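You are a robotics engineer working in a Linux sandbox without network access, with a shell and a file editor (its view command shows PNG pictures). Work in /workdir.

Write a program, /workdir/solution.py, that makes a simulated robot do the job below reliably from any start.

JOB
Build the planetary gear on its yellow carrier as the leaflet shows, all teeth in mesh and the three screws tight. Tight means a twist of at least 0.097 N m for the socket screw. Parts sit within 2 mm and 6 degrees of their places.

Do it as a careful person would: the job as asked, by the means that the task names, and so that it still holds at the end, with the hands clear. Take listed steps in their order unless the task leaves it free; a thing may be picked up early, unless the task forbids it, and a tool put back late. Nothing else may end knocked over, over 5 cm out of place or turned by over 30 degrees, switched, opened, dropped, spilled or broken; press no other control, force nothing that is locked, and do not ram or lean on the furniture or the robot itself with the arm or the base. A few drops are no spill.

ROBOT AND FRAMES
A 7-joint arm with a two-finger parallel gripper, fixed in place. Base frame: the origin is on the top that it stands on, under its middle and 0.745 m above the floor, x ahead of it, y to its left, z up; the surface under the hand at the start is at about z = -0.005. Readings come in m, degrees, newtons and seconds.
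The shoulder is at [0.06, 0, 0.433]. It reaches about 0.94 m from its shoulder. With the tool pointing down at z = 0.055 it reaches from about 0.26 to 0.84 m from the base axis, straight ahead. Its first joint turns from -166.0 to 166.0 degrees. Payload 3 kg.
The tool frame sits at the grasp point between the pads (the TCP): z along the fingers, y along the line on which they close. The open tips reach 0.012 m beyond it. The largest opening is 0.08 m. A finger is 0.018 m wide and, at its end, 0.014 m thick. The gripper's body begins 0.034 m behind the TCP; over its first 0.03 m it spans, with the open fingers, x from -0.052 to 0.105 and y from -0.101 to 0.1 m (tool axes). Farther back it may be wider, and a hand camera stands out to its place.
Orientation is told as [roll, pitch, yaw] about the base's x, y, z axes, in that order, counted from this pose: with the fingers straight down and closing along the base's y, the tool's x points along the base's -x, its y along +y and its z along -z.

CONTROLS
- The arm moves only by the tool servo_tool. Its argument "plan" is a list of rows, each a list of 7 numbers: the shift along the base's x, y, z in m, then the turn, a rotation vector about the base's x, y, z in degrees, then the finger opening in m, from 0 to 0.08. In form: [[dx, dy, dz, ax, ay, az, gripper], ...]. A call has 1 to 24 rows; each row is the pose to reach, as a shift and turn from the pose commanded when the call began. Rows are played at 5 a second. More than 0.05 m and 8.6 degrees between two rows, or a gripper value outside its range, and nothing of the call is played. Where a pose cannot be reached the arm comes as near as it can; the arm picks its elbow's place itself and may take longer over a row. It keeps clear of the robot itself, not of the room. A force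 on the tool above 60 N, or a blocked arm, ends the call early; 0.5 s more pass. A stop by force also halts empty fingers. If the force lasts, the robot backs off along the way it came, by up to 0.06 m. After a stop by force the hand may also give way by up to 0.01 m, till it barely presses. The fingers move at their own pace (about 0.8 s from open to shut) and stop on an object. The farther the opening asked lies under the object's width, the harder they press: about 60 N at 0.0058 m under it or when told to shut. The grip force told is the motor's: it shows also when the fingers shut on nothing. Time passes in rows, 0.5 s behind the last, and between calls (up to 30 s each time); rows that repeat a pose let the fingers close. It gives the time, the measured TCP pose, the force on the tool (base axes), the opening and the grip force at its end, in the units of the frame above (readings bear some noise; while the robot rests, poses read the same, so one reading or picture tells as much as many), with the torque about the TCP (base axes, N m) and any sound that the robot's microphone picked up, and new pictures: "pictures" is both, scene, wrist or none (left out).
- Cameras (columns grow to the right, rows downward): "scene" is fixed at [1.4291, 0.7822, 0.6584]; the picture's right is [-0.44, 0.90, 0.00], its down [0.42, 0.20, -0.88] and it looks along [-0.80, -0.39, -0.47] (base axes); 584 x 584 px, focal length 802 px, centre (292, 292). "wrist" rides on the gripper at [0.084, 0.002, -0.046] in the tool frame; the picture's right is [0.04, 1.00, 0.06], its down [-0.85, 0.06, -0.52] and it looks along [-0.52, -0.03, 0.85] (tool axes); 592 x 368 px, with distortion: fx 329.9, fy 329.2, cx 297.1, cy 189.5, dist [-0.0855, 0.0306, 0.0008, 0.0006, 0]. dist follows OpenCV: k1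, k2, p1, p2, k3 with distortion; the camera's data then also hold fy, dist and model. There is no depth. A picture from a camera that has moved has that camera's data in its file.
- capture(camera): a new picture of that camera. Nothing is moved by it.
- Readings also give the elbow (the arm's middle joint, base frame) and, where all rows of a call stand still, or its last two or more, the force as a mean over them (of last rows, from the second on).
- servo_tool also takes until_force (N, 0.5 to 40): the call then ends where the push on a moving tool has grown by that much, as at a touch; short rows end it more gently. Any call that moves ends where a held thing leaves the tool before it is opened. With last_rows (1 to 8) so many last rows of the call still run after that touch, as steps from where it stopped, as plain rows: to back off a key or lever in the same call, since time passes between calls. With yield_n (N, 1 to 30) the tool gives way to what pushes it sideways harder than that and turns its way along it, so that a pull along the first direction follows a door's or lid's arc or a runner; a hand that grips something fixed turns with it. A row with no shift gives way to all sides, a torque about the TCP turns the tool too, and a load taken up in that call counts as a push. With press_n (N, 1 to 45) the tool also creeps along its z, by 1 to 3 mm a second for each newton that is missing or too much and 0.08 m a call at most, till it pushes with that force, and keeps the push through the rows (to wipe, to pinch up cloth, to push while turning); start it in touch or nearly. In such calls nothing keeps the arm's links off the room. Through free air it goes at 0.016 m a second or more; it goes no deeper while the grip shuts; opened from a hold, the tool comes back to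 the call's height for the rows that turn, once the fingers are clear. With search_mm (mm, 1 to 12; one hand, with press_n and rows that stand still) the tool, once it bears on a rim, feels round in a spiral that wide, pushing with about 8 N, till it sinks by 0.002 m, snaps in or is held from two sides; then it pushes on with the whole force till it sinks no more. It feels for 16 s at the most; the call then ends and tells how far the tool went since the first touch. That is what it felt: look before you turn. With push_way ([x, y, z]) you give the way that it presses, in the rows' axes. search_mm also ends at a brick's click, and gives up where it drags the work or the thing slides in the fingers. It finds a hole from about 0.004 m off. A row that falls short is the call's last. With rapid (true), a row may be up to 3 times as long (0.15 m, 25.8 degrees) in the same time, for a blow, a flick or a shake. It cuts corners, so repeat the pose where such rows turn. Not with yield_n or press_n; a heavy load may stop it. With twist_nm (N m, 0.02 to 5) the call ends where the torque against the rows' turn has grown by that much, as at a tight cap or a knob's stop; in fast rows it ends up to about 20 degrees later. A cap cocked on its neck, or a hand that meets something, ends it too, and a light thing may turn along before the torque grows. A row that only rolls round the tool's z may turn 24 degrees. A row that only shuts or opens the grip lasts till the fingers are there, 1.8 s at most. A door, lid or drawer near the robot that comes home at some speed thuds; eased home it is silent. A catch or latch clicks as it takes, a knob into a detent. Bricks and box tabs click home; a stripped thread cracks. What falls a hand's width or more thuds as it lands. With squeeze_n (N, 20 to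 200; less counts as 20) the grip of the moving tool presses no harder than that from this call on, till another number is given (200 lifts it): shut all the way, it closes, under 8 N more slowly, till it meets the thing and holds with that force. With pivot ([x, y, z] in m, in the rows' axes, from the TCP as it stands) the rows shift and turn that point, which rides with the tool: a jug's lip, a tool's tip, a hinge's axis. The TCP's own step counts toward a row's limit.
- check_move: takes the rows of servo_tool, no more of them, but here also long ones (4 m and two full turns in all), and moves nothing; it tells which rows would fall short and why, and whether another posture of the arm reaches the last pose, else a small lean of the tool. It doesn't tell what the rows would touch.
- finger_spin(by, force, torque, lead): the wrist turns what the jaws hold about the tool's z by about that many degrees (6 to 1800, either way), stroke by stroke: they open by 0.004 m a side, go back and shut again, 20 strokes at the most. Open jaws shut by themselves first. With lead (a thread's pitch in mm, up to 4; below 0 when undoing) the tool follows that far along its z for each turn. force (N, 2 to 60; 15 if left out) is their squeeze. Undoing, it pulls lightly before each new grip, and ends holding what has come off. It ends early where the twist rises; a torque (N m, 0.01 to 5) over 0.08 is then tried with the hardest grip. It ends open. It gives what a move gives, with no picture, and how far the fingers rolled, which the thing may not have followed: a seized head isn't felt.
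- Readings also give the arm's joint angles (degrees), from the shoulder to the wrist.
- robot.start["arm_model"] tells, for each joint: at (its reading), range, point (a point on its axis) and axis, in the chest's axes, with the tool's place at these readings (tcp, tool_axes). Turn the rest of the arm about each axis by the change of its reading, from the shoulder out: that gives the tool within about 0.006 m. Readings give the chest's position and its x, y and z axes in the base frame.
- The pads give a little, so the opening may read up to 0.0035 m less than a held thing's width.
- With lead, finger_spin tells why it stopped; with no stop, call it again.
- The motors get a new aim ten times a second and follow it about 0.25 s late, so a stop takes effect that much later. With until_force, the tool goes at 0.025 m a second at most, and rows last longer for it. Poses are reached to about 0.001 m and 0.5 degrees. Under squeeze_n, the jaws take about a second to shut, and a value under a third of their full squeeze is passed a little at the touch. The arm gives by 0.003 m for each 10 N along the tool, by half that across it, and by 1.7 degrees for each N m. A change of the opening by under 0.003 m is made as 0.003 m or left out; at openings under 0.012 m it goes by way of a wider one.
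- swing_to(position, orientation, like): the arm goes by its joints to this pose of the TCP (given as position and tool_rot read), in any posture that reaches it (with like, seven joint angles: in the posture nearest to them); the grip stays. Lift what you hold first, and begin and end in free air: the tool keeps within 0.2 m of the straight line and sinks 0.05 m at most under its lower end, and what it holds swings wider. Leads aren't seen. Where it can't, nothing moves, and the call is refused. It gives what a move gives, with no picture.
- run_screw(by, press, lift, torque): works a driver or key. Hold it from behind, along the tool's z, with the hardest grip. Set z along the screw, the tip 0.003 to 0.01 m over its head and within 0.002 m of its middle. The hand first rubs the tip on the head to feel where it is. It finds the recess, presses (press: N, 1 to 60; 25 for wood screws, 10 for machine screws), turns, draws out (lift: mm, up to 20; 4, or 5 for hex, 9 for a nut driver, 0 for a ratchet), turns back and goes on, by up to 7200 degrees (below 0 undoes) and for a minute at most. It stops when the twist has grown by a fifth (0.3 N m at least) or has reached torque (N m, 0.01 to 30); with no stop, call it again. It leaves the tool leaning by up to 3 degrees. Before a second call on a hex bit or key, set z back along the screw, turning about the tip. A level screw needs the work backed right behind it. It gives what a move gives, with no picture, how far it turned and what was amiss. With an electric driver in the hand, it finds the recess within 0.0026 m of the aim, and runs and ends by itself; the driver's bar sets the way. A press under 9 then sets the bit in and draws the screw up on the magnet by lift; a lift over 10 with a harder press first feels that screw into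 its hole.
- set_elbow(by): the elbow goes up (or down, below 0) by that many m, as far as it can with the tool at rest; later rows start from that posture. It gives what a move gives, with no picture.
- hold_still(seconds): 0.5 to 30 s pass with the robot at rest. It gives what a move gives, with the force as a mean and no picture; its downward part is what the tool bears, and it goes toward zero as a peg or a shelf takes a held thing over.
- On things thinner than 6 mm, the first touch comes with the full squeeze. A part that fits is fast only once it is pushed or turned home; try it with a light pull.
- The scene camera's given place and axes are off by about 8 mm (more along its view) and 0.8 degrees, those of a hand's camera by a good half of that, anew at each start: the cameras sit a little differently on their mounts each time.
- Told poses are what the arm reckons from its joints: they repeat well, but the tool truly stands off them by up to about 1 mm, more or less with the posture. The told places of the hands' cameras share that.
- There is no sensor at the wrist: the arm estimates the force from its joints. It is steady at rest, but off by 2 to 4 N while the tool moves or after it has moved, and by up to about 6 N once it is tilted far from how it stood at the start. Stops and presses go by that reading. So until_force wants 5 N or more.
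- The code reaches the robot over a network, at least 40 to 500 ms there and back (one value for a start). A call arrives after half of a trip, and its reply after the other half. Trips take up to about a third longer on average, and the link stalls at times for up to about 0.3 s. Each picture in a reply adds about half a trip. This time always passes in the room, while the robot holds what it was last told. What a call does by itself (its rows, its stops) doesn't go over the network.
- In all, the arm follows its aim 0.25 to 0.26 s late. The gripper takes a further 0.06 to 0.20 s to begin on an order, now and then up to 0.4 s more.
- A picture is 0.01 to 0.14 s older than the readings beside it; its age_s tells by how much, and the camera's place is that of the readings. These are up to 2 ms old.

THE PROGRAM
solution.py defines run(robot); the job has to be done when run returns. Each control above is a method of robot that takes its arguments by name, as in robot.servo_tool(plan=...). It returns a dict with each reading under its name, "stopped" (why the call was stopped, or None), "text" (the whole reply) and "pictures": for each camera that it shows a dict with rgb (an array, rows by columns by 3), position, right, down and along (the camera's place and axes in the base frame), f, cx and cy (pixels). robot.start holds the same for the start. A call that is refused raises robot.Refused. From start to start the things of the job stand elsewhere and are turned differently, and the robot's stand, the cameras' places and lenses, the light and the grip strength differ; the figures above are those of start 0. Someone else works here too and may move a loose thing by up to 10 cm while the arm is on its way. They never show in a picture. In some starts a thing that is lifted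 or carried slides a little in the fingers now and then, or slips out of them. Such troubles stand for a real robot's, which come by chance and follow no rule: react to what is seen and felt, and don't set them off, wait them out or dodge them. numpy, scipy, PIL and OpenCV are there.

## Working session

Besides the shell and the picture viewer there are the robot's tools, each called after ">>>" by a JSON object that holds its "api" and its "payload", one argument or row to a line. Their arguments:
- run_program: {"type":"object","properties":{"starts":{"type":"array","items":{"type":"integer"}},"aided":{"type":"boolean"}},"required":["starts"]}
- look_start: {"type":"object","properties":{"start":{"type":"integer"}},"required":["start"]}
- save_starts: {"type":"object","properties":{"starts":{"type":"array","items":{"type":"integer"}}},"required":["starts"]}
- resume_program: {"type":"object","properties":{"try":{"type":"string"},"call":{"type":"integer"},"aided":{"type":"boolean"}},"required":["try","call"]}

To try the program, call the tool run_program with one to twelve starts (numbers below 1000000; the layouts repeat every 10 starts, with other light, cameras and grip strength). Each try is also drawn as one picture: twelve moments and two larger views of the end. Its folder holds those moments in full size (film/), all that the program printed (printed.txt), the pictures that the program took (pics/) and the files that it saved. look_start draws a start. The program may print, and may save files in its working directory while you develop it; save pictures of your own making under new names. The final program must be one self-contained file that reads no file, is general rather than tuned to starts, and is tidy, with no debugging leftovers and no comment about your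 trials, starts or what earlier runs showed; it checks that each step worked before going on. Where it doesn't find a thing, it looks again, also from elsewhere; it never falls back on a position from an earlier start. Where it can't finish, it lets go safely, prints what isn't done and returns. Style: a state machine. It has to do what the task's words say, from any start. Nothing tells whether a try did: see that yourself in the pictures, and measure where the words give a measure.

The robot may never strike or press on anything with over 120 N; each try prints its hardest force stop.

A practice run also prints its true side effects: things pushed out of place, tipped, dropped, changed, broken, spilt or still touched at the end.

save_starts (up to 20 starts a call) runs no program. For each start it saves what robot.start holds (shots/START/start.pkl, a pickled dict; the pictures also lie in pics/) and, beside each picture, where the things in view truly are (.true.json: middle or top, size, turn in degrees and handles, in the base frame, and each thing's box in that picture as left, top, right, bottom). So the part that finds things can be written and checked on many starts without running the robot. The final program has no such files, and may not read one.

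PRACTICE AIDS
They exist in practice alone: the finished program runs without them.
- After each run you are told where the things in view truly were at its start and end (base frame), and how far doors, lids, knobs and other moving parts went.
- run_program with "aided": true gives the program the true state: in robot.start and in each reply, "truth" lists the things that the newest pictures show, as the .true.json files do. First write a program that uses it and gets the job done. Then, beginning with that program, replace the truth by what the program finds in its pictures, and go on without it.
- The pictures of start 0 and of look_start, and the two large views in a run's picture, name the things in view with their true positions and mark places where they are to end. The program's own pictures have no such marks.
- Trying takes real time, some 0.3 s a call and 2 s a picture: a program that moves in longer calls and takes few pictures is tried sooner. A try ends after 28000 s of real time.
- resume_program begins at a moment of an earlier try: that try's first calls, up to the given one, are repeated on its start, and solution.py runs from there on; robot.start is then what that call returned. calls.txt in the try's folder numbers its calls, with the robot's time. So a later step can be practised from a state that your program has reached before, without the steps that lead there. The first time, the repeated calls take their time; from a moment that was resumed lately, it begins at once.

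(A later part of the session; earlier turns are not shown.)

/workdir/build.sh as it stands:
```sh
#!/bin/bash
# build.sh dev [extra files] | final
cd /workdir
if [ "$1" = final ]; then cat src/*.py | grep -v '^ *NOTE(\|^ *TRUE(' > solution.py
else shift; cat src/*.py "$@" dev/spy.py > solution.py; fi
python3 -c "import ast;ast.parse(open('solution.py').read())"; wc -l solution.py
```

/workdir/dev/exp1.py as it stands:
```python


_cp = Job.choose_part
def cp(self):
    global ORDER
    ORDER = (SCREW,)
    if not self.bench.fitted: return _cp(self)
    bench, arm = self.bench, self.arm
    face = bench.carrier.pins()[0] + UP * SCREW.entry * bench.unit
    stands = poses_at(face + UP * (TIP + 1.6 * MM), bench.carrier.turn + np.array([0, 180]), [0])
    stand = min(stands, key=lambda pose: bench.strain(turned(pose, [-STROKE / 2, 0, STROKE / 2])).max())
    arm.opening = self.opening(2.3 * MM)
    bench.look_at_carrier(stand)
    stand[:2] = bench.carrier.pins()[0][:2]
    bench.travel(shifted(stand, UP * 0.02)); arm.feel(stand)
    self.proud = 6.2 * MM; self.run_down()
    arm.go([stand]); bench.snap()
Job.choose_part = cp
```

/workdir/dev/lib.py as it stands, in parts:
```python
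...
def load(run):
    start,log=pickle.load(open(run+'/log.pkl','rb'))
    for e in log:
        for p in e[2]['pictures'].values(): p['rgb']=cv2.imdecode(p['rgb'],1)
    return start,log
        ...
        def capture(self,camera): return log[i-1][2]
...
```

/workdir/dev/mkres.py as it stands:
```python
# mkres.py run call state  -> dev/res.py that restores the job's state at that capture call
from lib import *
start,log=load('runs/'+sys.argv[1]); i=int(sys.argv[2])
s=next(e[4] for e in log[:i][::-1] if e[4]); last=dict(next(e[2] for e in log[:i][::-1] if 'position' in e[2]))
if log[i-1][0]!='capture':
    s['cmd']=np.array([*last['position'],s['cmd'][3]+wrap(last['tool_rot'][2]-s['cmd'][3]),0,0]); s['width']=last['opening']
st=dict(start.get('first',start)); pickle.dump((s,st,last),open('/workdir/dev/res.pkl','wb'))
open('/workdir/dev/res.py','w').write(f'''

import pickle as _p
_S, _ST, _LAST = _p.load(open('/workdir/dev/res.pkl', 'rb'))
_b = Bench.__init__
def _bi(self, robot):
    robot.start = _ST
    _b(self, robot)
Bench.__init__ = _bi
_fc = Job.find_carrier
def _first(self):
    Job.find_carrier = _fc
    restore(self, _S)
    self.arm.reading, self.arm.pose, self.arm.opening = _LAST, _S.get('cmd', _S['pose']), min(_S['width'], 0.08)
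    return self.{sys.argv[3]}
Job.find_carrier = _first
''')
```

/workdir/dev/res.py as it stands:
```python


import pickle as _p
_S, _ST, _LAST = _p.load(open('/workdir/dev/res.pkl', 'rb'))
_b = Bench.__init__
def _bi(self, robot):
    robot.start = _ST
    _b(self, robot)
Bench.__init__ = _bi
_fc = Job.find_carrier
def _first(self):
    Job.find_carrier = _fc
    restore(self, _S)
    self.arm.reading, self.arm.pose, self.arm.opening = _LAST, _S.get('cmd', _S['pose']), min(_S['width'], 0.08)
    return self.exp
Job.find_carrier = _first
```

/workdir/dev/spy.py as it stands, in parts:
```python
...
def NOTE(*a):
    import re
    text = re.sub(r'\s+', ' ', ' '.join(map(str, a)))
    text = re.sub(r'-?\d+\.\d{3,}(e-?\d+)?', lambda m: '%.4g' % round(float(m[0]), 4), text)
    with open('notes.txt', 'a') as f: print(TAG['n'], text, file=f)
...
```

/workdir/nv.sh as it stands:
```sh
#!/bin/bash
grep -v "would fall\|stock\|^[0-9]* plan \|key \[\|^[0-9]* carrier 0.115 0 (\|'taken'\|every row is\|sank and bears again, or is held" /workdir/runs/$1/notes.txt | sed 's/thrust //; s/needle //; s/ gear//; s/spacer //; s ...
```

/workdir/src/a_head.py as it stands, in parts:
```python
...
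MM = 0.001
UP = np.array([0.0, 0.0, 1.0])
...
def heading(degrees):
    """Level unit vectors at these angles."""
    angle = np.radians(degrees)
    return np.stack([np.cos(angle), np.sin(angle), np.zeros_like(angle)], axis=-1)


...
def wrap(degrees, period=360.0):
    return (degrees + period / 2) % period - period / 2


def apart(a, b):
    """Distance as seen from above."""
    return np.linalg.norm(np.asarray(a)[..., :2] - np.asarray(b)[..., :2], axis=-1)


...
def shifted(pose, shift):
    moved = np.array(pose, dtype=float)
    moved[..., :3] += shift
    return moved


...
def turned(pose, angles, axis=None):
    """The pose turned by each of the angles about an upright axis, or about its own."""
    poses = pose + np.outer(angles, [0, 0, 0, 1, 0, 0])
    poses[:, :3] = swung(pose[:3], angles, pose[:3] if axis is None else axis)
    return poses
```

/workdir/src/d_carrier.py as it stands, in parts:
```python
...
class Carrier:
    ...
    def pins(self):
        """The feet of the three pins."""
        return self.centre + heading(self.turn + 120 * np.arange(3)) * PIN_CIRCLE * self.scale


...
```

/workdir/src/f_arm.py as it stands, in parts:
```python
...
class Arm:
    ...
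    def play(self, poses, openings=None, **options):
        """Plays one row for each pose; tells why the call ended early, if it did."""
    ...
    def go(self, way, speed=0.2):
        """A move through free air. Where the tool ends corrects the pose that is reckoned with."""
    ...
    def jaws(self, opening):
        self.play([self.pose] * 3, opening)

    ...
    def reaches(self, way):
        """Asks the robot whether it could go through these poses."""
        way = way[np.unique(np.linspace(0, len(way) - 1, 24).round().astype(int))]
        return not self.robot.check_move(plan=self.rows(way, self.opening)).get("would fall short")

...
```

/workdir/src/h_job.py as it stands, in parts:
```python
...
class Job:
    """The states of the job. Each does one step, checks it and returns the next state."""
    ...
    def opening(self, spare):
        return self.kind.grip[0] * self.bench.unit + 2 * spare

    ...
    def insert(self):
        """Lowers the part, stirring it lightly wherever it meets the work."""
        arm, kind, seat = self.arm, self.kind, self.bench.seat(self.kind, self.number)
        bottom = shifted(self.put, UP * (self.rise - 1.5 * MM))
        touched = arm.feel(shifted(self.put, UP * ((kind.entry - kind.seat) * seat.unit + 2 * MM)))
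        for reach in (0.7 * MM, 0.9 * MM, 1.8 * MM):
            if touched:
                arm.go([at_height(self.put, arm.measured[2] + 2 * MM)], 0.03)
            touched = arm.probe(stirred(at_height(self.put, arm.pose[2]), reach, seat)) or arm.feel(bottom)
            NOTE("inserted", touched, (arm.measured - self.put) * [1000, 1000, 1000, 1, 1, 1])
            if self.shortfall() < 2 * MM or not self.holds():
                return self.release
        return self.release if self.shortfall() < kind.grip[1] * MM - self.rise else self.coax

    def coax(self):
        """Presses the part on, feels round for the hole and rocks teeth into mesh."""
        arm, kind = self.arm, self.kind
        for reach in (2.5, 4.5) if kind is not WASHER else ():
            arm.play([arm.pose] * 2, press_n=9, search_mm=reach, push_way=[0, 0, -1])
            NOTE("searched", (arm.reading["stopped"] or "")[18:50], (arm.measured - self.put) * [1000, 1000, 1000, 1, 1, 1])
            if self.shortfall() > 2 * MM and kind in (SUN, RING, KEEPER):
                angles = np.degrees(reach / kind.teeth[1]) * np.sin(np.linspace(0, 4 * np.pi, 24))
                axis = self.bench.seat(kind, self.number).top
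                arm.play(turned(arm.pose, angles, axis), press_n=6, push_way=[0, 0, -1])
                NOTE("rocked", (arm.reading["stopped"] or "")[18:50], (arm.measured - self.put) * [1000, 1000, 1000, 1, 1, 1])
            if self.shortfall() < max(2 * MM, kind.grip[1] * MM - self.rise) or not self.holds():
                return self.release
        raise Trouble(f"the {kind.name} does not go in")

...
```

>>> {"api": "run_program", "payload": {
  "starts": [34,38],
  "aided": true
}}

```text
start 34: the program ran to its end; ended at 2301 s after 1229 calls; force stops 0; side effects: none; picture: runs/022_start34/film.png
truly, at the start (base frame, m): thrust washer middle [0.434, 0.045, 0.015], turned -127.0 degrees; thrust washer middle [0.392, 0.08, 0.015], turned 46.0 degrees; thrust washer middle [0.351, 0.114, 0.015], turned 81.0 degrees; needle bearing middle [0.402, 0.018, 0.014], turned 70.0 degrees; needle bearing middle [0.364, 0.021, 0.014], turned 128.0 degrees; needle bearing middle [0.311, 0.086, 0.014], turned -155.0 degrees; planet gear middle [0.363, -0.037, 0.014], turned -116.0 degrees; planet gear middle [0.325, 0.002, 0.014], turned 134.0 degrees; planet gear middle [0.275, 0.022, 0.014], turned 133.0 degrees; spacer collar middle [0.321, -0.093, 0.017], turned -57.0 degrees; spacer collar middle [0.279, -0.059, 0.017], turned 51.0 degrees; spacer collar middle [0.237, -0.025, 0.017], turned 51.0 degrees; thrust button middle [0.298, 0.263, -0.001], turned 58.0 degrees; sun gear middle [0.374, 0.208, 0.025], turned 26.0 degrees; ring gear middle [0.715, 0.386, 0.007], turned 54.0 degrees; keeper plate middle [0.599, 0.468, 0.006], turned 68.0 degrees
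truly, at the end (base frame, m): planet gear middle [0.489, 0.318, 0.028], turned -146.0 degrees; planet gear middle [0.442, 0.346, 0.028], turned 143.0 degrees; planet gear middle [0.441, 0.292, 0.028], turned 143.0 degrees; spacer collar middle [0.489, 0.318, 0.041], turned -23.0 degrees; spacer collar middle [0.442, 0.347, 0.041], turned 14.0 degrees; spacer collar middle [0.441, 0.292, 0.041], turned 56.0 degrees; sun gear middle [0.457, 0.319, 0.047], turned 29.0 degrees; ring gear middle [0.457, 0.319, 0.026], turned 80.0 degrees; keeper plate middle [0.453, 0.326, 0.056], turned 29.0 degrees; socket screw middle [0.44, 0.291, 0.049], turned 176.0 degrees; socket screw middle [0.442, 0.346, 0.049], turned -138.0 degrees; socket screw middle [0.489, 0.318, 0.049], turned -131.0 degrees; planet carrier middle [0.457, 0.319, 0.022], turned 29.0 degrees; leaflet middle [0.298, 0.502, 0.118], turned 47.0 degrees; gear parts board middle [0.336, 0.01, 0.006], turned 51.0 degrees; hex key middle [0.588, 0.613, 0.054], turned 59.0 degrees

start 38: the program ran to its end; ended at 2383 s after 1320 calls; force stops 0; side effects: none; picture: runs/022_start38/film.png
truly, at the start (base frame, m): thrust washer middle [0.485, -0.094, 0.01], turned 48.0 degrees; thrust washer middle [0.436, -0.063, 0.01], turned 45.0 degrees; thrust washer middle [0.386, -0.031, 0.01], turned 57.0 degrees; needle bearing middle [0.457, -0.158, 0.01], turned 86.0 degrees; needle bearing middle [0.395, -0.108, 0.01], turned 130.0 degrees; needle bearing middle [0.34, -0.073, 0.01], turned -56.0 degrees; planet gear middle [0.422, -0.192, 0.01], turned -141.0 degrees; planet gear middle [0.371, -0.152, 0.01], turned -101.0 degrees; planet gear middle [0.329, -0.119, 0.01],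 turned 103.0 degrees; spacer collar middle [0.392, -0.241, 0.012], turned 58.0 degrees; spacer collar middle [0.342, -0.209, 0.012], turned -15.0 degrees; spacer collar middle [0.292, -0.178, 0.012], turned 58.0 degrees; thrust button middle [0.293, 0.041, -0.004], turned 55.0 degrees; sun gear middle [0.248, 0.112, 0.022], turned 17.0 degrees; ring gear middle [0.638, 0.198, 0.003], turned 49.0 degrees; keeper plate middle [0.414, 0.253, 0.002], turned 52.0 degrees
truly, at the end (base frame, m): planet gear middle [0.503, 0.105, 0.025], turned -129.0 degrees; planet gear middle [0.448, 0.117, 0.025], turned -80.0 degrees; planet gear middle [0.467, 0.063, 0.025], turned 148.0 degrees; spacer collar middle [0.503, 0.105, 0.038], turned 20.0 degrees; spacer collar middle [0.448, 0.116, 0.038], turned -26.0 degrees; spacer collar middle [0.467, 0.063, 0.038], turned 76.0 degrees; sun gear middle [0.472, 0.095, 0.045], turned 16.0 degrees; ring gear middle [0.472, 0.095, 0.023], turned -6.0 degrees; keeper plate middle [0.466, 0.1, 0.053], turned 49.0 degrees; socket screw middle [0.448, 0.116, 0.046], turned 148.0 degrees; socket screw middle [0.503, 0.106, 0.046], turned 64.0 degrees; socket screw middle [0.466, 0.063, 0.046], turned -150.0 degrees; planet carrier middle [0.473, 0.095, 0.019], turned 49.0 degrees; gear parts board middle [0.389, -0.136, 0.001], turned 57.0 degrees; leaflet middle [0.289, 0.395, 0.123], turned 54.0 degrees; hex key middle [0.617, 0.472, 0.052], turned 62.0 degrees
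```

```bash
cd /workdir && cat > dev/sm.py <<'E'
# compact summary of runs: sm.py PREFIX [-v]
import sys,glob,re
V='-v' in sys.argv
num=lambda s:[float(x) for x in re.findall(r'-?(?:\d+\.?\d*(?:e-?\d+)?|inf)',s)]
for d in sorted(glob.glob('/workdir/runs/'+sys.argv[1]+'*')):
    out=[]; cur=[]; odd=False
    def flush():
        global cur,odd
        if cur and (odd or V): out.append(' '.join(cur))
        cur=[]; odd=False
    for l in open(d+'/notes.txt'):
        n,_,l=l.strip().partition(' '); w=l.split(' ')[0]
        if w=='=====': flush(); t=l.split(); cur=[f"[{n}]"+(t[1] if t[1] in('planet','sun','ring','keeper') else t[2])+t[3]]
        elif w=='measure':
            v=num(l); bad=abs(v[5])>2.5 or v[6]<.35 or v[7]<.5 or v[9]<.45
            if V or bad: cur.append(f'z{v[5]:.1f},a{v[6]:.1f},s{v[7]:.1f}'+(f',c{v[9]}' if v[9]<.45 else '')); odd|=bad
        elif w=='replan': v=num(l); cur.append(f'p{v[1]:.0f}') if len(v)>1 and v[1] else 0
        elif w=='inserted': v=num(l); cur.append(f"i{v[2]:.1f}"); odd|=v[2]>2 and 'True' in l
        elif w in('searched','rocked'): v=num(l[l.index('['):]); cur.append(f"{w}({v[0]:.1f},{v[1]:.1f},{v[2]:.1f})"); odd=True
        elif w=='seat': v=num(l); cur.append('seat'+','.join(f'{x:.1f}' for x in v)); odd|=max(map(abs,v))>1.5
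        elif w in('keeper','proud'): cur.append(w[0]+'%.1f'%num(l)[0])
        elif w=='tighten': cur.append(l[8:].replace('0.0','0').replace(', ',' ').replace("'",'')); odd|=V or '-t' in sys.argv
        elif w=='carrier':
            v=num(l)
            if 'None' in l: cur.append('nocar'); odd=True
            elif max(abs(v[2]),abs(v[3]))>2.2 or abs(v[5])>1.5: cur.append(f'car({v[2]:.1f},{v[3]:.1f},{v[5]:.1f})'); odd=True
        elif w=='sync': v=num(l); cur.append('sync%.1f'%sum(x*x for x in v[:3])**.5)
        elif w=='swing': cur.append('swing'); odd=True
        elif w=='TROUBLE': cur.append(f'!!{n} '+l[8:110]); odd=True
        elif w=='Traceback': cur.append(l[-500:]); odd=True
        elif w=='!' and 'would fall' not in l and 'sank and' not in l and 'torque grew' not in l: cur.append(f'!{n}'+l[1:100]); odd=True
    flush(); print('##',d[14:],open(d+'/printed.txt').read().strip()[:150]); print(('\n' if V else ' | ').join(out))
E
python3 dev/sm.py 022 -v
```

```text
## 022_start34 
sync1.3 sync1.4
[77]button0 z0.2,a1.0,s0.9 p6 i1.1 seat0.0
[110]washer0 z-1.1,a1.0,s1.4 i0.4 seat0.0
[143]washer1 z-1.2,a1.0,s1.2 i31.7 i32.5 sync1.4 i0.4 seat0.1
[181]washer2 z4.8,a0.5,s0.8 p-6 !!191 the thrust washer is not in the fingers swing
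[252]washer2 z-0.6,a1.0,s1.2 i32.4 i33.3 i33.4 !!275 the thrust washer does not go in sync1.8
[334]washer2 z0.4,a1.0,s1.3 i0.5 seat0.2
[367]bearing0 z-0.4,a1.0,s0.9 i-0.3 seat-0.0
[400]bearing1 z-0.3,a1.0,s0.9 i-0.0 seat-0.0
[433]bearing2 z-0.7,a1.0,s0.9 i28.8 sync1.5 i-0.5 seat0.1
[469]planet0 z-0.1,a1.0,s1.1 i-0.3 seat-0.0
[502]planet1 z0.1,a0.8,s1.2 p-6 i0.0 seat0.1
[535]planet2 z-0.9,a1.0,s1.0 p12 i-0.6 seat0.3
[568]sun0 z-0.3,a0.8,s1.5 i-0.4 seat-0.2
[599]ring0 z-0.1,a1.0,s0.9 p6 i11.7 seat-0.0,0.2,0.2
[643]collar0 z-0.6,a1.0,s0.9 i-0.2 seat0.3
[676]collar1 z-0.5,a1.0,s0.8 p-12 i0.3 seat0.3
[709]collar2 z-0.5,a1.0,s0.9 p-12 i0.1 seat0.4
[742]keeper0 z-0.1,a1.0,s1.0 i0.8 seat0.8
[774]screw0 z1.6,a1.0,s0.8 p38 nocar i-1.9 k1.4 p5.7 p-0.0 x0/-1.0/0 0/-1.0/0.5 0/-1.0/0 1/-1.0/0 1/-1.0/0 1/-1.0/0 1/-1.0/0 1/-1.0/0 2/-1.0/0 2/-1.0/0
[907]screw1 z2.7,a1.0,s0.8 p38 nocar i-0.1 k1.3 p5.8 p0.1 0 0 0 0 1 1 1 6 6
[1034]screw2 z2.5,a1.0,s0.8 p44 swing nocar i-0.4 k1.2 p5.9 p-0.0 x0 x0 x0/0/-0.5 x0 x0/0/-0.5 x1/0/-0.5 x1 x1/0/-0.5 1/0/-0.5 1/0/-0.5 1 1 1/0/-0.5 2 2/0/-0.5 3/0/-0.5 3
## 022_start38 
[69]button0 z0.5,a1.0,s1.0 p-6 i0.7 swing seat0.0
[121]washer0 z-1.5,a1.0,s1.2 i0.7 seat0.0
[154]washer1 z-0.7,a0.9,s1.3 i0.9 seat0.2
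[187]washer2 z-0.8,a1.0,s1.6 i0.7 seat0.1
[220]bearing0 z-0.4,a1.0,s0.8 i0.1 seat-0.2
[253]bearing1 z0.3,a1.0,s0.8 i31.0 sync1.3 i0.9 seat-0.3
[289]bearing2 z-0.8,a1.0,s0.6 i-0.5 seat-0.2
[322]planet0 z-0.1,a1.0,s1.1 i3.1 i3.3 sync2.3 sync1.3 i3.1 sync2.7 seat-0.1
[361]planet1 z0.2,a0.9,s1.1 z-0.7,a1.0,s1.1 i0.1 seat0.1
[400]planet2 z0.1,a1.0,s1.3 !414 go stopped in row 6: the held thing left the tool; the commanded pose is {'heard': 'thud'} !!414 a move ended early (stopped in row 6: the held thing left the tool; the commanded pose is now the meas
[460]planet2 z6.8,a1.0,s0.9 i16.4 i16.2 sync2.1 i15.2 searched(2.7,2.7,13.7) searched(-0.4,-1.6,11.2) !!487 the planet gear does not go in sync3.3
[540]planet2 z2.7,a0.9,s0.9 i2.1 i2.3 sync2.0 i2.2 sync1.5 seat-0.2
[579]sun0 z0.5,a0.6,s1.5 p-12 i0.6 seat-0.1
[610]ring0 z1.2,a0.9,s0.8 p32 i24.0 sync1.9 i24.1 sync2.4 i24.1 searched(-1.5,-0.6,1.4) car(-3.6,-1.5,0.5) seat0.4,0.2,0.2
[660]collar0 z-1.1,a1.0,s0.9 i10.6 i10.5 sync1.5 i9.0 searched(2.8,-2.7,0.2) sync3.9 car(3.3,-1.6,-0.2) seat0.3
[699]collar1 z-0.5,a1.0,s0.9 i1.0 seat0.4
[732]collar2 z-0.0,a1.0,s0.8 !746 go stopped in row 3: the held thing left the tool; the commanded pose is {} !!746 a move ended early (stopped in row 3: the held thing left the tool; the commanded pose is now the meas swing
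[793]collar2 z0.6,a0.9,s0.8 !!802 the hand met something at the spacer collar
[835]collar2 z1.0,a0.9,s0.9 i12.5 i2.0 i1.7 sync1.7 seat0.1
[873]keeper0 z0.7,a1.0,s0.4 i1.7 seat0.9
[905]screw0 z0.9,a1.0,s0.9 i1.1 swing k1.4 p4.8 p-0.4 0 0 1/0/0.5 2/0/0.5 5 5 5 6 6
[1042]screw1 z0.7,a1.0,s0.8 p-6 i0.7 k1.3 p5.0 p-0.1 x0 x0 x1 x1 x2 0 0 0 0 1 2/-1.0/-0.5 2/-1.0/-1.0 3/-1.0/-1.0 5/-1.0/-1.0
[1193]screw2 z1.4,a1.0,s0.7 p38 nocar i1.3 k1.2 p5.0 p0.0 -2/-1.0/0 -1/-1.0/0 -1/-1.0/0 0/-1.0/0 0/-1.0/0 0/-1.0/0 1/-1.0/0 1/-1.0/0 3/-1.0/-0.5
```

View /workdir/runs/022_start34/film.png

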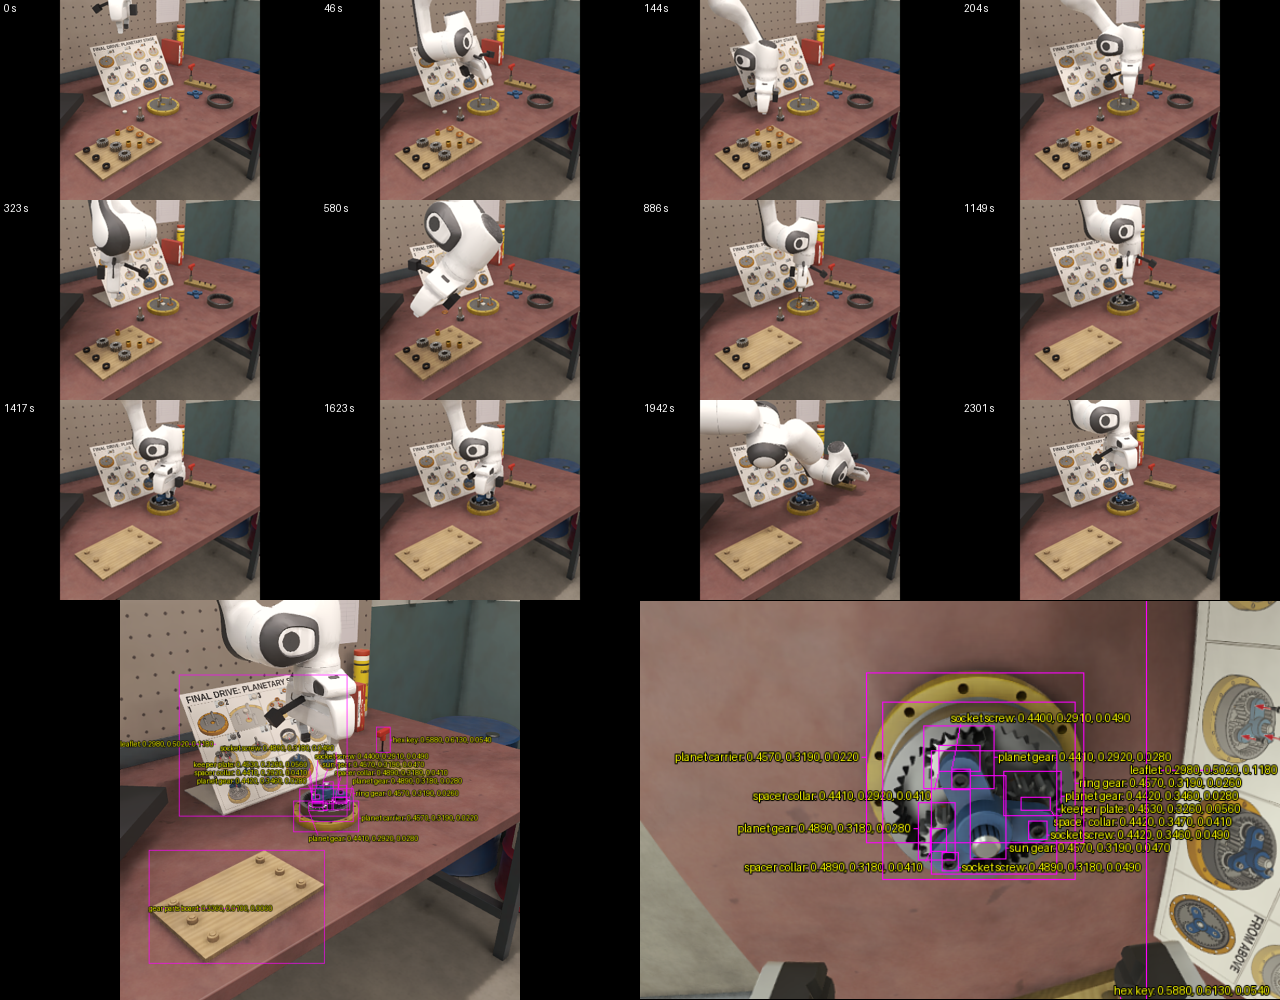

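```bash
cd /workdir && grep "proud\|tighten" runs/022_start34/notes.txt | cut -c1-30 | head -3; python3 - <<'E'
import pickle
for run in ('34','38'):
    st,log=pickle.load(open(f'runs/022_start{run}/log.pkl','rb'))
    k=[i for i,e in enumerate(log) if 'hard_stroke' in e[3] and e[3][-2] in('hard_stroke','shut')][:20]
    print([(i+1,log[i][2]['opening'],log[i][2]['finger_force'],log[i][2]['wrist_torque'][2],log[i][2]['position'][2]) for i in k[::1] if log[i][3][-2]=='hard_stroke'])
    print([(i+1,e[2]['position'][2],e[2]['contact_force'][2]) for i,e in enumerate(log) if 'reach_screw' in e[3] and 'probe' in e[3]], (log[-1][2]['real']-log[0][2]['real'])/60)
E
```

```text
810 proud 5.699
837 proud -0.0015
853 ! tighten stopped in row 3
[(847, 0.0079, 53.7, -0.03, 0.0669), (853, 0.0079, 54.4, -0.02, 0.0668), (859, 0.0079, 54.0, -0.1, 0.0665), (865, 0.0079, 53.8, -0.02, 0.0665), (871, 0.0079, 54.3, -0.14, 0.0663), (877, 0.0079, 54.3, -0.08, 0.0663), (883, 0.0079, 53.3, 0.01, 0.0669), (889, 0.0079, 54.0, 0.17, 0.0665), (895, 0.0079, 53.8, 0.02, 0.0662), (901, 0.0079, 53.9, -0.09, 0.067)]
[(806, 0.0661, 0.3), (939, 0.066, 0.9), (1082, 0.0659, 0.1)] 72.60800000000745
[(988, 0.0082, 63.4, 0.16, 0.0642), (994, 0.0082, 63.7, 0.3, 0.064), (1000, 0.0082, 63.9, 0.24, 0.0644), (1006, 0.0082, 64.0, 0.05, 0.0642), (1012, 0.0082, 63.7, -0.06, 0.064), (1018, 0.0082, 64.2, 0.04, 0.0641), (1024, 0.0082, 63.5, 0.09, 0.0641), (1030, 0.0082, 64.2, 0.1, 0.0643), (1036, 0.0082, 64.4, 0.18, 0.0642), (1109, 0.0075, 63.4, 0.17, 0.0642)]
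[(950, 0.0638, -0.4), (1071, 0.0637, 0.0), (1225, 0.0636, -0.1)] 78.7
```

```bash
cd /workdir && cat > dev/exp.py <<'E'


def exp(self):
    arm, bench = self.arm, self.bench
    pin = bench.carrier.pins()[0]
    def tr():
        r = self.robot.capture(camera='wrist')
        s = [t for t in r['truth'] if t['name'][:8] == 'socket s' and apart(t['centre'], pin) < .02]
        return s[0]['yaw'] if s else np.nan
    stand = shifted(arm.pose, -UP * 1.7 * MM); wide = self.opening(2.3 * MM); stand[:2] = pin[:2]; stand[2] = 0.0661
    self.robot.capture(camera='scene')
    y0 = tr(); NOTE('start', stand, y0)
    past = lambda: round(wrap(y0 - tr()))
    def stroke(depth, a, b, squeeze=200, step=8):
        at = shifted(stand, UP * depth * MM)
        angles = np.linspace(a, b, int(abs(a - b) / step) + 2)
        rows = turned(at, [a] * 5 + list(angles[1:]) + [b] * 2)
        arm.go(rows[:1])
        arm.play(rows, 0, squeeze_n=squeeze)
        w = arm.width
        arm.play([arm.pose] * 2, wide)
        return past(), round(w / MM, 1)
    def spin(force, by=120):
        arm.go([shifted(stand, UP * 1.2 * MM)])
        r = self.robot.finger_spin(by=by, force=force)
        arm.reading = r; arm.pose = arm.measured; arm.jaws(wide)
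        return past()
    NOTE('undo', [stroke(1.2, -28, 28) for _ in range(2)])
    NOTE('spin', [(f, spin(f), spin(f)) for f in (2, 4, 8, 14, 20)])
    NOTE('hard', [(d, stroke(d, 22, -22), stroke(d, 30, -14)) for d in (2.5, 1.7, 1.0, 0.4)])
    NOTE('undo', [stroke(1.2, -28, 28) for _ in range(2)])
    NOTE('light', [stroke(1.7, 28, -28, 20, 20) for _ in range(6)])
Job.exp = exp
E
python3 dev/mkres.py 022_start34 840 exp && ./build.sh dev dev/res.py dev/exp.py
```

```text
1796 solution.py
```

>>> {"api": "resume_program", "payload": {
  "try": "022_start34",
  "call": 840,
  "aided": true
}}

```text
start 34: the program ran to its end; ended at 1777 s after 119 calls; force stops 0; side effects: none; picture: runs/023_start34/film.png
truly, at the start (base frame, m): thrust washer middle [0.434, 0.045, 0.015], turned -127.0 degrees; thrust washer middle [0.392, 0.08, 0.015], turned 46.0 degrees; thrust washer middle [0.351, 0.114, 0.015], turned 81.0 degrees; needle bearing middle [0.402, 0.018, 0.014], turned 70.0 degrees; needle bearing middle [0.364, 0.021, 0.014], turned 128.0 degrees; needle bearing middle [0.311, 0.086, 0.014], turned -155.0 degrees; planet gear middle [0.363, -0.037, 0.014], turned -116.0 degrees; planet gear middle [0.325, 0.002, 0.014], turned 134.0 degrees; planet gear middle [0.275, 0.022, 0.014], turned 133.0 degrees; spacer collar middle [0.321, -0.093, 0.017], turned -57.0 degrees; spacer collar middle [0.279, -0.059, 0.017], turned 51.0 degrees; spacer collar middle [0.237, -0.025, 0.017], turned 51.0 degrees; thrust button middle [0.298, 0.263, -0.001], turned 58.0 degrees; sun gear middle [0.374, 0.208, 0.025], turned 26.0 degrees; ring gear middle [0.715, 0.386, 0.007], turned 54.0 degrees; keeper plate middle [0.599, 0.468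, 0.006], turned 68.0 degrees
truly, at the end (base frame, m): thrust washer middle [0.419, 0.303, 0.016], turned -141.0 degrees; planet gear middle [0.473, 0.317, 0.028], turned -161.0 degrees; planet gear middle [0.434, 0.356, 0.028], turned 128.0 degrees; planet gear middle [0.42, 0.303, 0.028], turned 129.0 degrees; spacer collar middle [0.473, 0.318, 0.041], turned -37.0 degrees; spacer collar middle [0.434, 0.357, 0.041], turned 0.0 degrees; spacer collar middle [0.42, 0.303, 0.041], turned 42.0 degrees; sun gear middle [0.442, 0.326, 0.047], turned 16.0 degrees; ring gear middle [0.443, 0.325, 0.026], turned 66.0 degrees; keeper plate middle [0.439, 0.334, 0.056], turned 15.0 degrees; socket screw middle [0.689, 0.551, 0.014], turned 42.0 degrees; socket screw middle [0.662, 0.568, 0.014], turned -137.0 degrees; socket screw middle [0.473, 0.318, 0.049], turned -138.0 degrees; planet carrier middle [0.442, 0.326, 0.022], turned 15.0 degrees; leaflet middle [0.298, 0.502, 0.118], turned 47.0 degrees; key block middle [0.636, 0.583, 0.019], turned 59.0 degrees
Not done, because None: 3 x socket screw not tight
```

```bash
cd /workdir && grep -v "^[0-9]* !" runs/023*/notes.txt | cut -c1-400; grep "^[0-9]* !" runs/023*/notes.txt | cut -c1-200 | head -4
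```

```text
2 start [ 0.4891 0.3176 0.0661 -1.6 0. 0. ] -131.0
10 undo [(-56, 7.8), (-112, 7.9)]
15 sync [-1.856 1.027 0.2 0.2 -0.1 0.1 ]
24 sync [ 3.744 0.0272 1.2 0.2 -0.5 0.2 ]
25 sync [ 0.6443 -0.5728 1.2 0.1 -0.1 0.1 ]
52 spin [(2, -13, -5), (4, 4, 4), (8, 4, 4), (14, 4, 4), (20, 4, 4)]
53 sync [ 1.344 1.127 0.6 0.1 -0.4 -0.3 ]
58 sync [-0.9557 0.7272 -0.8 0.2 0. 0. ]
63 sync [-0.8557 -1.973 0.5 -0.2 0.4 0. ]
87 hard [(2.5, (7, 0.0), (7, 0.0)), (1.7, (7, 0.0), (7, 0.0)), (1.0, (7, 0.0), (7, 0.0)), (0.4, (7, 0.0), (7, 0.0))]
95 undo [(7, 0.0), (7, 0.0)]
119 light [(7, 0.0), (7, 0.0), (7, 0.0), (7, 0.0), (7, 0.0), (7, 0.0)]
119 cpu 2
12 ! _guard {'fingers rolled': 120.0, 'strokes': 3}
17 ! _guard {'fingers rolled': 120.0, 'strokes': 4}
21 ! _guard the grip shut on nothing {'fingers rolled': 60.0, 'strokes': 2}
26 ! _guard the jaws are shut, and hold nothing {'fingers rolled': 0.0, 'strokes': 0}
```

```bash
cd /workdir && for r in 013 014 015 017 018 019 020 021; do echo "== $r"; cat runs/${r}_*/printed.txt runs/${r}_*/notes.txt 2>/dev/null | grep -v "^[0-9]* !" | cut -c1-420 | head -14; done | cut -c1-420 | head -c 9000
```

```text
== 013
3 touch True [ 0.5033 0.3828 1.658 -0.0605 0.1 -0.1 ] [-0.5 -0.6 2.3]
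4 stand [ 0.3033 0.0828 1.7 -0.0605 0.1 -0.1 ]
5 pair 0 948.4 [ 0.2033 -0.0172 2. -27.76 0.2 -0.3 ] 0.0154
6 pair 1 955.4 [ 0.3033 -0.1172 1.2 -27.96 0.2 -0.2 ] 0.0154
7 pair 2 962.0 [ 0.5033 -0.2172 1.4 -27.76 0.5 -0.3 ] 0.0151
8 pair 3 968.9 [ 0.0033 -0.2172 0.9 -27.96 0.2 -0.2 ] 0.0149
9 truth [('socket s', [0.459, 0.286, 0.055], -20.0), ('socket s', [0.401, 0.264, 0.06], 50.0), ('planet c', [0.437, 0.258, 0.025], -159.0)]
10 pair 4 976.0 [ 0.0033 -0.3172 0.9 -28.16 0.4 0. ] 0.0149
11 pair 5 982.9 [ 0.1033 -0.3172 1.1 -27.96 0.2 -0.4 ] 0.0151
12 pair 6 989.8 [ 0.4033 -0.5172 0.9 -27.76 0.3 0. ] 0.0154
13 pair 7 997.0 [ 0.1033 -0.3172 1.1 -28.06 0.2 -0.1 ] 0.0146
14 truth [('socket s', [0.459, 0.286, 0.055], -20.0), ('socket s', [0.401, 0.264, 0.059], -43.0), ('planet c', [0.437, 0.258, 0.025], -159.0)]
15 pair 8 1003.9 [ 0.2033 -0.4172 1. -28.06 0.3 -0.2 ] 0.0146
16 pair 9 1010.4 [ 0.1033 -0.3172 1.3 -27.86 0.4 -0.1 ] 0.0154
== 014
3 touch True [-0.3854 0.4386 1.758 -0.0605 0.3 -0.3 ] [ 1.3 -2.4 1.3]
13 short [0.21, 0.2, 0.22, 0.21, 0.22, 0.21] long [0.22, 0.22, 0.21]
25 stroke 15 -15 0.13 [0.33, 0.34, 0.35, 0.34, 0.31] [0.2, 0.2, 0.2, 0.21, 0.21] 0.0089 59.6 0.4 [-23.0, -159.0]
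37 stroke 15 -15 0.106 [0.32, 0.27, 0.13, 0.05, 0.08] [0.06, 0.07, 0.07, 0.06, 0.06] 0.0089 59.9 0.1 [-25.0, -159.0]
43 stroke -15 15 -0.035 [0.04, 0.02] [0.07, 0.06] 0.0084 60.5 -0.1 [-24.0, -159.0]
55 stroke 20 -20 0.0 [0.06, 0.15, 0.09, 0.14, 0.15] [0.12, 0.12, 0.12, 0.11, 0.12] 0.0097 17.4 0.0 [-24.0, -159.0]
67 stroke 3 -3 0.194 [0.25, 0.17, 0.12, 0.26, 0.26] [0.01, 0.02, 0.02, 0.02, 0.02] 0.0089 59.9 0.2 [-25.0, -159.0]
79 stroke 3 -3 0.088 [0.37, 0.22, 0.31, 0.3, 0.2] [0.19, 0.19, 0.2, 0.19, 0.19] 0.0089 59.3 0.4 [-26.0, -159.0]
91 stroke 3 -3 0.224 [0.32, 0.21, 0.2, 0.19, 0.28] [0.01, 0.02, 0.01, 0.02, 0.02] 0.0086 60.0 0.3 [-27.0, -159.0]
103 stroke 3 -3 0.094 [0.33, 0.25, 0.32, 0.36, 0.25] [0.21, 0.22, 0.21, 0.21, 0.19] 0.0089 60.0 0.4 [-28.0, -159.0]
115 stroke 3 -3 0.108 [0.35, 0.22, 0.2, 0.33, 0.19] [0.16, 0.15, 0.15, 0.14, 0.15] 0.0089 59.4 0.1 [-28.0, -159.0]
116 cpu 1
== 015
6 key 0.0165 [ 0.0371 0.2927 0.1128 21.1 0.4 -0.2 ]
12 touch True [ 0.4592 0.2856 0.1755 40.3 0.3 -0.3 ] [-20.0, -140.0, -159.0]
15 search stopped in row 2: it sank and bears again, or is held from two sides; the commanded pose is now the measured one [ 0.4578 0.2916 0.1714 39.9 1.5 -1.1 ] [-20.0, -140.0, -159.0]
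19 turn 10 -0.14 [-0.12] -0.5 [-14.0, -131.0, -159.0]
22 turn 20 -0.07 [-0.04] -0.3 [-3.0, -120.0, -159.0]
25 turn 30 -0.13 [-0.09] -0.1 [7.0, -110.0, -159.0]
28 turn 40 0.08 [0.08] 0.0 [18.0, -100.0, -159.0]
31 turn 50 0.03 [0.05] -0.2 [28.0, -90.0, -159.0]
34 turn 60 0.06 [0.06] -0.2 [38.0, -80.0, -159.0]
37 turn 50 0.11 [0.08] 0.0 [30.0, -90.0, -159.0]
40 turn 40 0.14 [0.14] 0.4 [22.0, -100.0, -159.0]
43 turn 35 0.08 [0.06] 0.2 [18.0, -105.0, -159.0]
46 turn 30 0.11 [0.09] 0.4 [13.0, -110.0, -159.0]
49 turn 25 0.09 [0.05] 0.1 [8.0, -115.0, -159.0]
== 017
Not done: 2 x socket screw not fitted; screw 1 not tight; screw 2 not tight; screw 3 not tight
45 calibrated [ 0.0008 0.0031 -0.0059 0.0005 0.0089 0.0033] Carrier(centre=array([0.5374, 0.1234, 0.0127]), turn=103.8, scale=0.9377) [ 0.0207 -0.0076 -0.0138]
45 stock ring gear [0.7237 0.1572 0.0164] 0.89
45 stock keeper plate [0.5637 0.3097 0.0145] 0.96
45 stock planet gear [ 0.2712 -0.1628 0.0217] 0.89
45 stock planet gear [ 0.2362 -0.1091 0.0217] 0.89
45 stock planet gear [ 0.3212 -0.2178 0.0217] 0.88
45 stock thrust button [0.2837 0.0609 0.0014] 0.93
45 stock spacer collar [ 0.1924 -0.1566 0.0194] 0.7
45 stock spacer collar [ 0.2749 -0.2491 0.0194] 0.63
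45 stock spacer collar [ 0.2337 -0.2028 0.0194] 0.57
45 stock socket screw [0.7537 0.3659 0.0218] 0.88
45 stock socket screw [0.7774 0.3447 0.0218] 0.83
45 stock socket screw [0.8024 0.3247 0.0218] 0.82
== 018
Not done: 1 x thrust button not fitted; 3 x thrust washer not fitted; 3 x needle bearing not fitted; 3 x planet gear not fitted; 1 x sun gear not fitted; 1 x ring gear not fitted; 3 x spacer collar not fitted; 1 x keeper plate not fitted; 2 x socket screw not fitted; screw 1 not tight; screw 2 not tight; screw 3 not tight
1 start [ 0.5299 0.1546 0.0643 103.8 0. 0. ] []
11 1.7 tq -0.13 -0.16 0.08 0.105 0.05 w 0.007 0.007 43.0 [-0.3 0.2 0.6 0.4 -0.2 0.2] []
21 1.7 tq 0.01 -0.03 0.12 0.175 0.05 w 0.0074 0.007 43.2 [-0.3 0.1 0.6 0.5 -0.2 0.1] []
31 1.7 tq 0.04 0.01 0.16 0.045 -0.13 w 0.0074 0.007 42.8 [-0.3 -0.1 0.6 0.5 -0.2 0.1] []
41 1.0 tq 0.06 0.01 0.24 0.22 0.21 w 0.0078 0.0078 42.6 [-0.2 -0.4 0.2 0.4 -0.1 0.2] []
51 1.0 tq -0.07 -0.1 0.27 0.205 -0.01 w 0.0078 0.0078 43.2 [-0.2 -0.5 0.1 0.3 0. 0.3] []
61 1.0 tq 0.1 0.1 0.1 0.08 0.06 w 0.0078 0.0078 43.2 [-0.1 -0.4 0.2 0.3 -0.4 0.2] []
71 0.4 tq 0.14 0.08 0.14 0.13 0.12 w 0.0078 0.0078 43.4 [-0.1 -0.2 0.2 0.4 -0.1 -0.2] []
81 0.4 tq 0.02 -0.02 0.02 0.005 -0.02 w 0.0078 0.0078 42.9 [-0.3 -0.4 0.1 0.3 0. -0.2] []
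91 0.4 tq 0.04 0.05 0.02 -0.01 0.08 w 0.0078 0.0078 43.2 [-0.3 -0.5 -0.1 0.3 0. -0.2] []
101 0.0 tq 0.03 0.03 0.19 0.175 0.16 w 0.0078 0.0078 42.5 [-0.3 -0.4 0.2 0.3 0. -0.1] []
111 0.0 tq 0.04 0.02 -0.03 -0.05 -0.08 w 0.0078 0.0078 42.2 [-0.2 -0.3 0.1 0.1 0.1 -0.1] []
121 0.0 tq 0.04 -0.03 0.09 0.07 -0.01 w 0.0078 0.0078 42.9 [-0.2 -0.6 -0.1 0.3 0.1 0. ] []
== 019
CRASH
1 Traceback (most recent call last): File "solution.py", line 1588, in run _run(Spy()) ~~~~^^^^^^^ File "solution.py", line 1500, in run state = state() File "solution.py", line 1535, in exp y0 = tr(); NOTE('start', stand, y0, tr.carrier) File "solution.py", line 1533, in tr return s[0]['yaw'] ~^^^ IndexError: list index out of range 
1 cpu 1
== 020
Not done: 2 x socket screw not fitted; screw 1 not tight; screw 2 not tight; screw 3 not tight
2 start [ 0.5293 0.1593 0.0647 103.9 0. 0. ] 140.0 ([0.537, 0.129], 14.0)
37 deep14 [(0.04, 7.8, 10.0), (-0.02, 7.8, 11.0), (-0.01, 7.8, 12.0), (0.06, 7.8, 13.0), (0.05, 7.8, 15.0)] ([0.537, 0.129], 14.0) reset (2, 13.0)
68 shallow14 [(0.05, 7.8, 13.0), (0.07, 7.8, 14.0), (-0.01, 7.0, 14.0), (0.05, 7.0, 14.0), (0.0, 7.8, 14.0)] ([0.537, 0.129], 14.0) reset (1, 11.0)
99 deep slow [(0.11, 7.8, 12.0), (0.06, 7.8, 13.0), (0.05, 7.8, 13.0), (0.16, 7.8, 13.0), (0.06, 7.8, 14.0)] ([0.537, 0.129], 14.0) reset (1, 12.0)
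134 deep fast [(0.01, 7.8, 20.0), (0.03, 7.8, 21.0), (0.09, 7.8, 22.0), (-0.05, 7.8, 25.0), (-0.06, 7.8, 25.0)] ([0.537, 0.129], 14.0) reset (2, 12.0)
169 touch14 [(0.04, 7.8, 13.0), (0.08, 7.8, 14.0), (0.0, 7.8, 15.0), (0.06, 7.8, 16.0), (0.02, 7.8, 17.0)] ([0.537, 0.129], 14.0) reset (2, 10.0)
221 deep 60 [(0.15, 8.2, 22.0), (0.02, 8.2, 23.0), (0.02, 8.2, 24.0), (-0.09, 8.2, 26.0), (0.14, 7.8, 27.0)] ([0.537, 0.128], 14.0) reset (5, 12.0)
241 TROUBLE row 1 steps farther than a row can; nothing moved
288 calibrated [ 0.0013 0.0028 -0.0064 -0.0005 0.0066 0.0074] Carrier(centre=array([0.537 , 0.1284, 0.0124]), turn=103.8, scale=0.9412) [-0.0005 -0.0184 0.0193]
288 stock socket screw [0.7533 0.3671 0.018 ] 0.8
288 stock socket screw [0.7783 0.3459 0.018 ] 0.8
291 stock socket screw [0.7533 0.3671 0.018 ] 0.91
291 stock socket screw [0.7783 0.3459 0.018 ] 0.86
== 021
Not done: 2 x socket screw not fitted; screw 1 not tight; screw 2 not tight; screw 3 not tight
2 start [ 0.5293 0.1593 0.0647 103.9 0. 0. ] 140.0 ([0.537, 0.129], 14.0)
40 scan [(32, 0.14, 8.2, 2.0), (29, 0.14, 8.2, ''), (26, 0.2, 8.2, 5.0), (23, 0.06, 8.2, ''), (20, 0.08, 8.2, 6.0), (17, 0.16, 8.2, ''), (14, 0.1, 8.2, 6.0), (11, 0.24, 7.8, ''), (8, 0.07, 7.8, 6.0), (5, 0.16, 7.8, ''), (2, 0.3, 7.8, 7.0), (-1, 0.17, 7.8, ''), (-4, 0.08, 7.8, 9.0), (-7, 0.26, 7.8, ''), (-10, 0.19, 7.8, 12.0), (-13, 0.11, 7.8, ''), (-16, 0.1, 7.8, 13.0), (-19, 0.07, 7.8, ''), (-22, 0.13, 8.2, 15.0), (
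53 twist 0.014 0.15 [(3, False, -31, 0.0, 14.0, ''), (8, False, -32, 0.0, 14.0, ''), (20, False, -29, 0.06, 14.0, '')]
65 twist 0.014 0.25 [(3, False, -31, 0.0, 14.0, ''), (8, False, -32, 0.0, 14.0, ''), (20, False, -29, 0.03, 14.0, '')]
77 twist 0.014 0.35 [(3, False, -31, 0.0, 14.0, ''), (8, False, -32, -0.01, 14.0, ''), (20, False, -28, 0.02, 14.0, '')]
92 twist 0 0.15 [(3, True, 30, -0.06, 8.2, 19.0), (8, True, 31, 0.03, 8.2, 19.0), (20, True, 30, -0.02, 8.2, 19.0)]
107 twist 0 0.25 [(3, True, 26, -0.04, 8.2, 20.0), (8, False, -32, 0.13, 8.2, 21.0), (20, True, -23, -0.02, 7.8, 21.0)]
122 twist 0 0.35 [(3, True, 15, -0.06, 8.2, 22.0), (8, False, -32, 0.14, 8.2, 23.0), (20, False, -28, 0.0, 7.8, 23.0)]
122 stopped in row 6: the torque grew by the amount asked; the commanded pose is now the measured one
122 cpu 1
```

```bash
cd /workdir && tail -n +15 runs/015_start0/notes.txt | cut -c1-100 | sed 's/, -159.0//; s/ turn / /' | tr '\n' ';'; echo; cat dev/exp1.py | head -5; ls runs/015_start0; python3 - <<'E'
import pickle
st,log=pickle.load(open('/workdir/runs/015_start0/log.pkl','rb'))
print([(i+1,e[0]) for i,e in enumerate(log) if e[2]['pictures']][:8])
E
for s in 21 22 23 24 25 26 27 28 29; do grep -m1 " key " runs/016_start$s/notes.txt | cut -c1-70; done
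```

```text
49 25 0.09 [0.05] 0.1 [8.0, -115.0];52 20 0.14 [0.11] 0.3 [3.0, -120.0];55 15 0.2 [0.12] 0.5 [-1.0, -125.0];58 10 0.37 [0.35] 0.4 [-6.0, -130.0];61 5 0.23 [0.2] 0.6 [-11.0, -134.0];64 0 0.37 [0.35] 0.4 [-16.0, -140.0];67 -5 0.6 [0.57] 0.6 [-21.0, -144.0];70 -10 0.62 [0.61] 0.6 [-25.0, -149.0];73 -15 0.77 [0.75] 0.9 [-30.0, -154.0];76 -20 0.73 [0.7] 0.9 [-35.0, -159.0];79 -25 0.76 [0.73] 1.2 [-39.0, -164.0];82 -30 0.8 [0.8] 1.2 [-44.0, -169.0];85 -35 0.82 [0.73] 1.2 [-49.0, -174.0];85 cpu 1;


_cp = Job.choose_part
def cp(self):
    global ORDER
calls.txt
film
film.png
log.pkl
notes.txt
pics
printed.txt
solution.py
[(3, 'capture'), (6, 'capture'), (8, 'capture'), (10, 'capture'), (12, 'capture'), (13, 'capture'), (15, 'capture'), (16, 'capture')]
78 key [] leaflet Box(centre=array([ 0.5777, -0.2317, 0.104 ]), half=a
81 key [Post(top=array([0.2958, 0.7638, 0.1048]), radius=0.0104, bore=
75 key [Post(top=array([0.8861, 0.2246, 0.0983]), radius=0.0093, bore=
72 key [Post(top=array([0.587 , 0.6124, 0.0984]), radius=0.0093, bore=
78 key [Post(top=array([ 0.9028, -0.0009, 0.099 ]), radius=0.0095, bor
72 key [Post(top=array([0.7121, 0.4022, 0.0972]), radius=0.0094, bore=
72 key [Post(top=array([0.0083, 0.2446, 0.106 ]), radius=0.0102, bore=
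69 key [Post(top=array([0.6184, 0.472 , 0.0976]), radius=0.0096, bore=
72 key [Post(top=array([0.5938, 0.6353, 0.1004]), radius=0.0093, bore=
```

```bash
cd /workdir && python3 - <<'E'
s=open('dev/exp.py').read()
i=s.index('    def spin(')
s=s[:i]+'''    def rub(i):
        at = shifted(stand, UP * 1.2 * MM); X, Y = heading(stand[3]) * MM, heading(stand[3] + 90) * MM
        arm.go([shifted(at, -5 * X)])
        arm.play([shifted(at, x * X - y * Y) for x, y in [(-5, 2), (-5, 2.3 + i)] + [(x, 2.3 + i) for x in range(-5, 6, 2)] + [(5, 0), (0, 0)]])
        return past()
    NOTE('undo', [stroke(1.2, -28, 28) for _ in range(2)])
    NOTE('rub', [(i, rub(i), rub(i), rub(i)) for i in (0, 0.3, 0.6, 0.9, 1.3)])
    NOTE('light', [stroke(1.7, 28, -28, 20, 20) for _ in range(4)])
    NOTE('hard', [(d, stroke(d, 22, -22), stroke(d, 30, -14)) for d in (2.5, 1.7, 1.0, 0.4)])
    NOTE('long', [(d, stroke(d, 35, -35, step=s), stroke(d, 35, -35, step=s)) for d, s in ((1, 8), (1, 20), (2, 20))])
Job.exp = exp
'''
open('dev/exp.py','w').write(s)
E
./build.sh dev dev/res.py dev/exp.py
```

```text
1796 solution.py
```

>>> {"api": "resume_program", "payload": {
  "try": "022_start34",
  "call": 840,
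  "aided": true
}}

```text
start 34: the program ran to its end; ended at 1563 s after 16 calls; force stops 0; side effects: none; picture: runs/024_start34/film.png
truly, at the start (base frame, m): thrust washer middle [0.434, 0.045, 0.015], turned -127.0 degrees; thrust washer middle [0.392, 0.08, 0.015], turned 46.0 degrees; thrust washer middle [0.351, 0.114, 0.015], turned 81.0 degrees; needle bearing middle [0.402, 0.018, 0.014], turned 70.0 degrees; needle bearing middle [0.364, 0.021, 0.014], turned 128.0 degrees; needle bearing middle [0.311, 0.086, 0.014], turned -155.0 degrees; planet gear middle [0.363, -0.037, 0.014], turned -116.0 degrees; planet gear middle [0.325, 0.002, 0.014], turned 134.0 degrees; planet gear middle [0.275, 0.022, 0.014], turned 133.0 degrees; spacer collar middle [0.321, -0.093, 0.017], turned -57.0 degrees; spacer collar middle [0.279, -0.059, 0.017], turned 51.0 degrees; spacer collar middle [0.237, -0.025, 0.017], turned 51.0 degrees; thrust button middle [0.298, 0.263, -0.001], turned 58.0 degrees; sun gear middle [0.374, 0.208, 0.025], turned 26.0 degrees; ring gear middle [0.715, 0.386, 0.007], turned 54.0 degrees; keeper plate middle [0.599, 0.468, 0.006], turned 68.0 degrees
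truly, at the end (base frame, m): thrust washer middle [0.441, 0.292, 0.016], turned -127.0 degrees; thrust washer middle [0.442, 0.347, 0.016], turned 44.0 degrees; planet gear middle [0.489, 0.318, 0.028], turned -146.0 degrees; planet gear middle [0.443, 0.346, 0.028], turned 143.0 degrees; planet gear middle [0.441, 0.292, 0.028], turned 143.0 degrees; spacer collar middle [0.489, 0.318, 0.041], turned -23.0 degrees; spacer collar middle [0.442, 0.347, 0.041], turned 13.0 degrees; spacer collar middle [0.441, 0.292, 0.041], turned 55.0 degrees; thrust button middle [0.458, 0.319, 0.014], turned 51.0 degrees; sun gear middle [0.458, 0.319, 0.047], turned 29.0 degrees; ring gear middle [0.457, 0.319, 0.026], turned 80.0 degrees; keeper plate middle [0.454, 0.326, 0.056], turned 28.0 degrees; socket screw middle [0.689, 0.551, 0.014], turned 42.0 degrees; socket screw middle [0.662, 0.568, 0.014], turned -137.0 degrees; planet carrier middle [0.457, 0.318, 0.022], turned 28.0 degrees; leaflet middle [0.298, 0.502, 0.118], turned 47.0 degrees
CRASH
```

```bash
cd /workdir && grep -v "^[0-9]* !" runs/024*/notes.txt | cut -c1-400
```

```text
2 start [ 0.4891 0.3176 0.0661 -1.6 0. 0. ] -131.0
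10 undo [(-56, 7.8), (-112, 7.9)]
16 Traceback (most recent call last): File "solution.py", line 1781, in _guard try: return _exp(self) ~~~~^^^^^^ File "solution.py", line 1713, in exp NOTE('rub', [(i, rub(i), rub(i), rub(i)) for i in (0, 0.3, 0.6, 0.9, 1.3)]) ~~~^^^ File "solution.py", line 1711, in rub return past() File "solution.py", line 1697, in <lambda> past = lambda: round(wrap(y0 - tr())) ~~~~~^^^^^^^^^^^^^^^^^ ValueError
16 cpu 1
```

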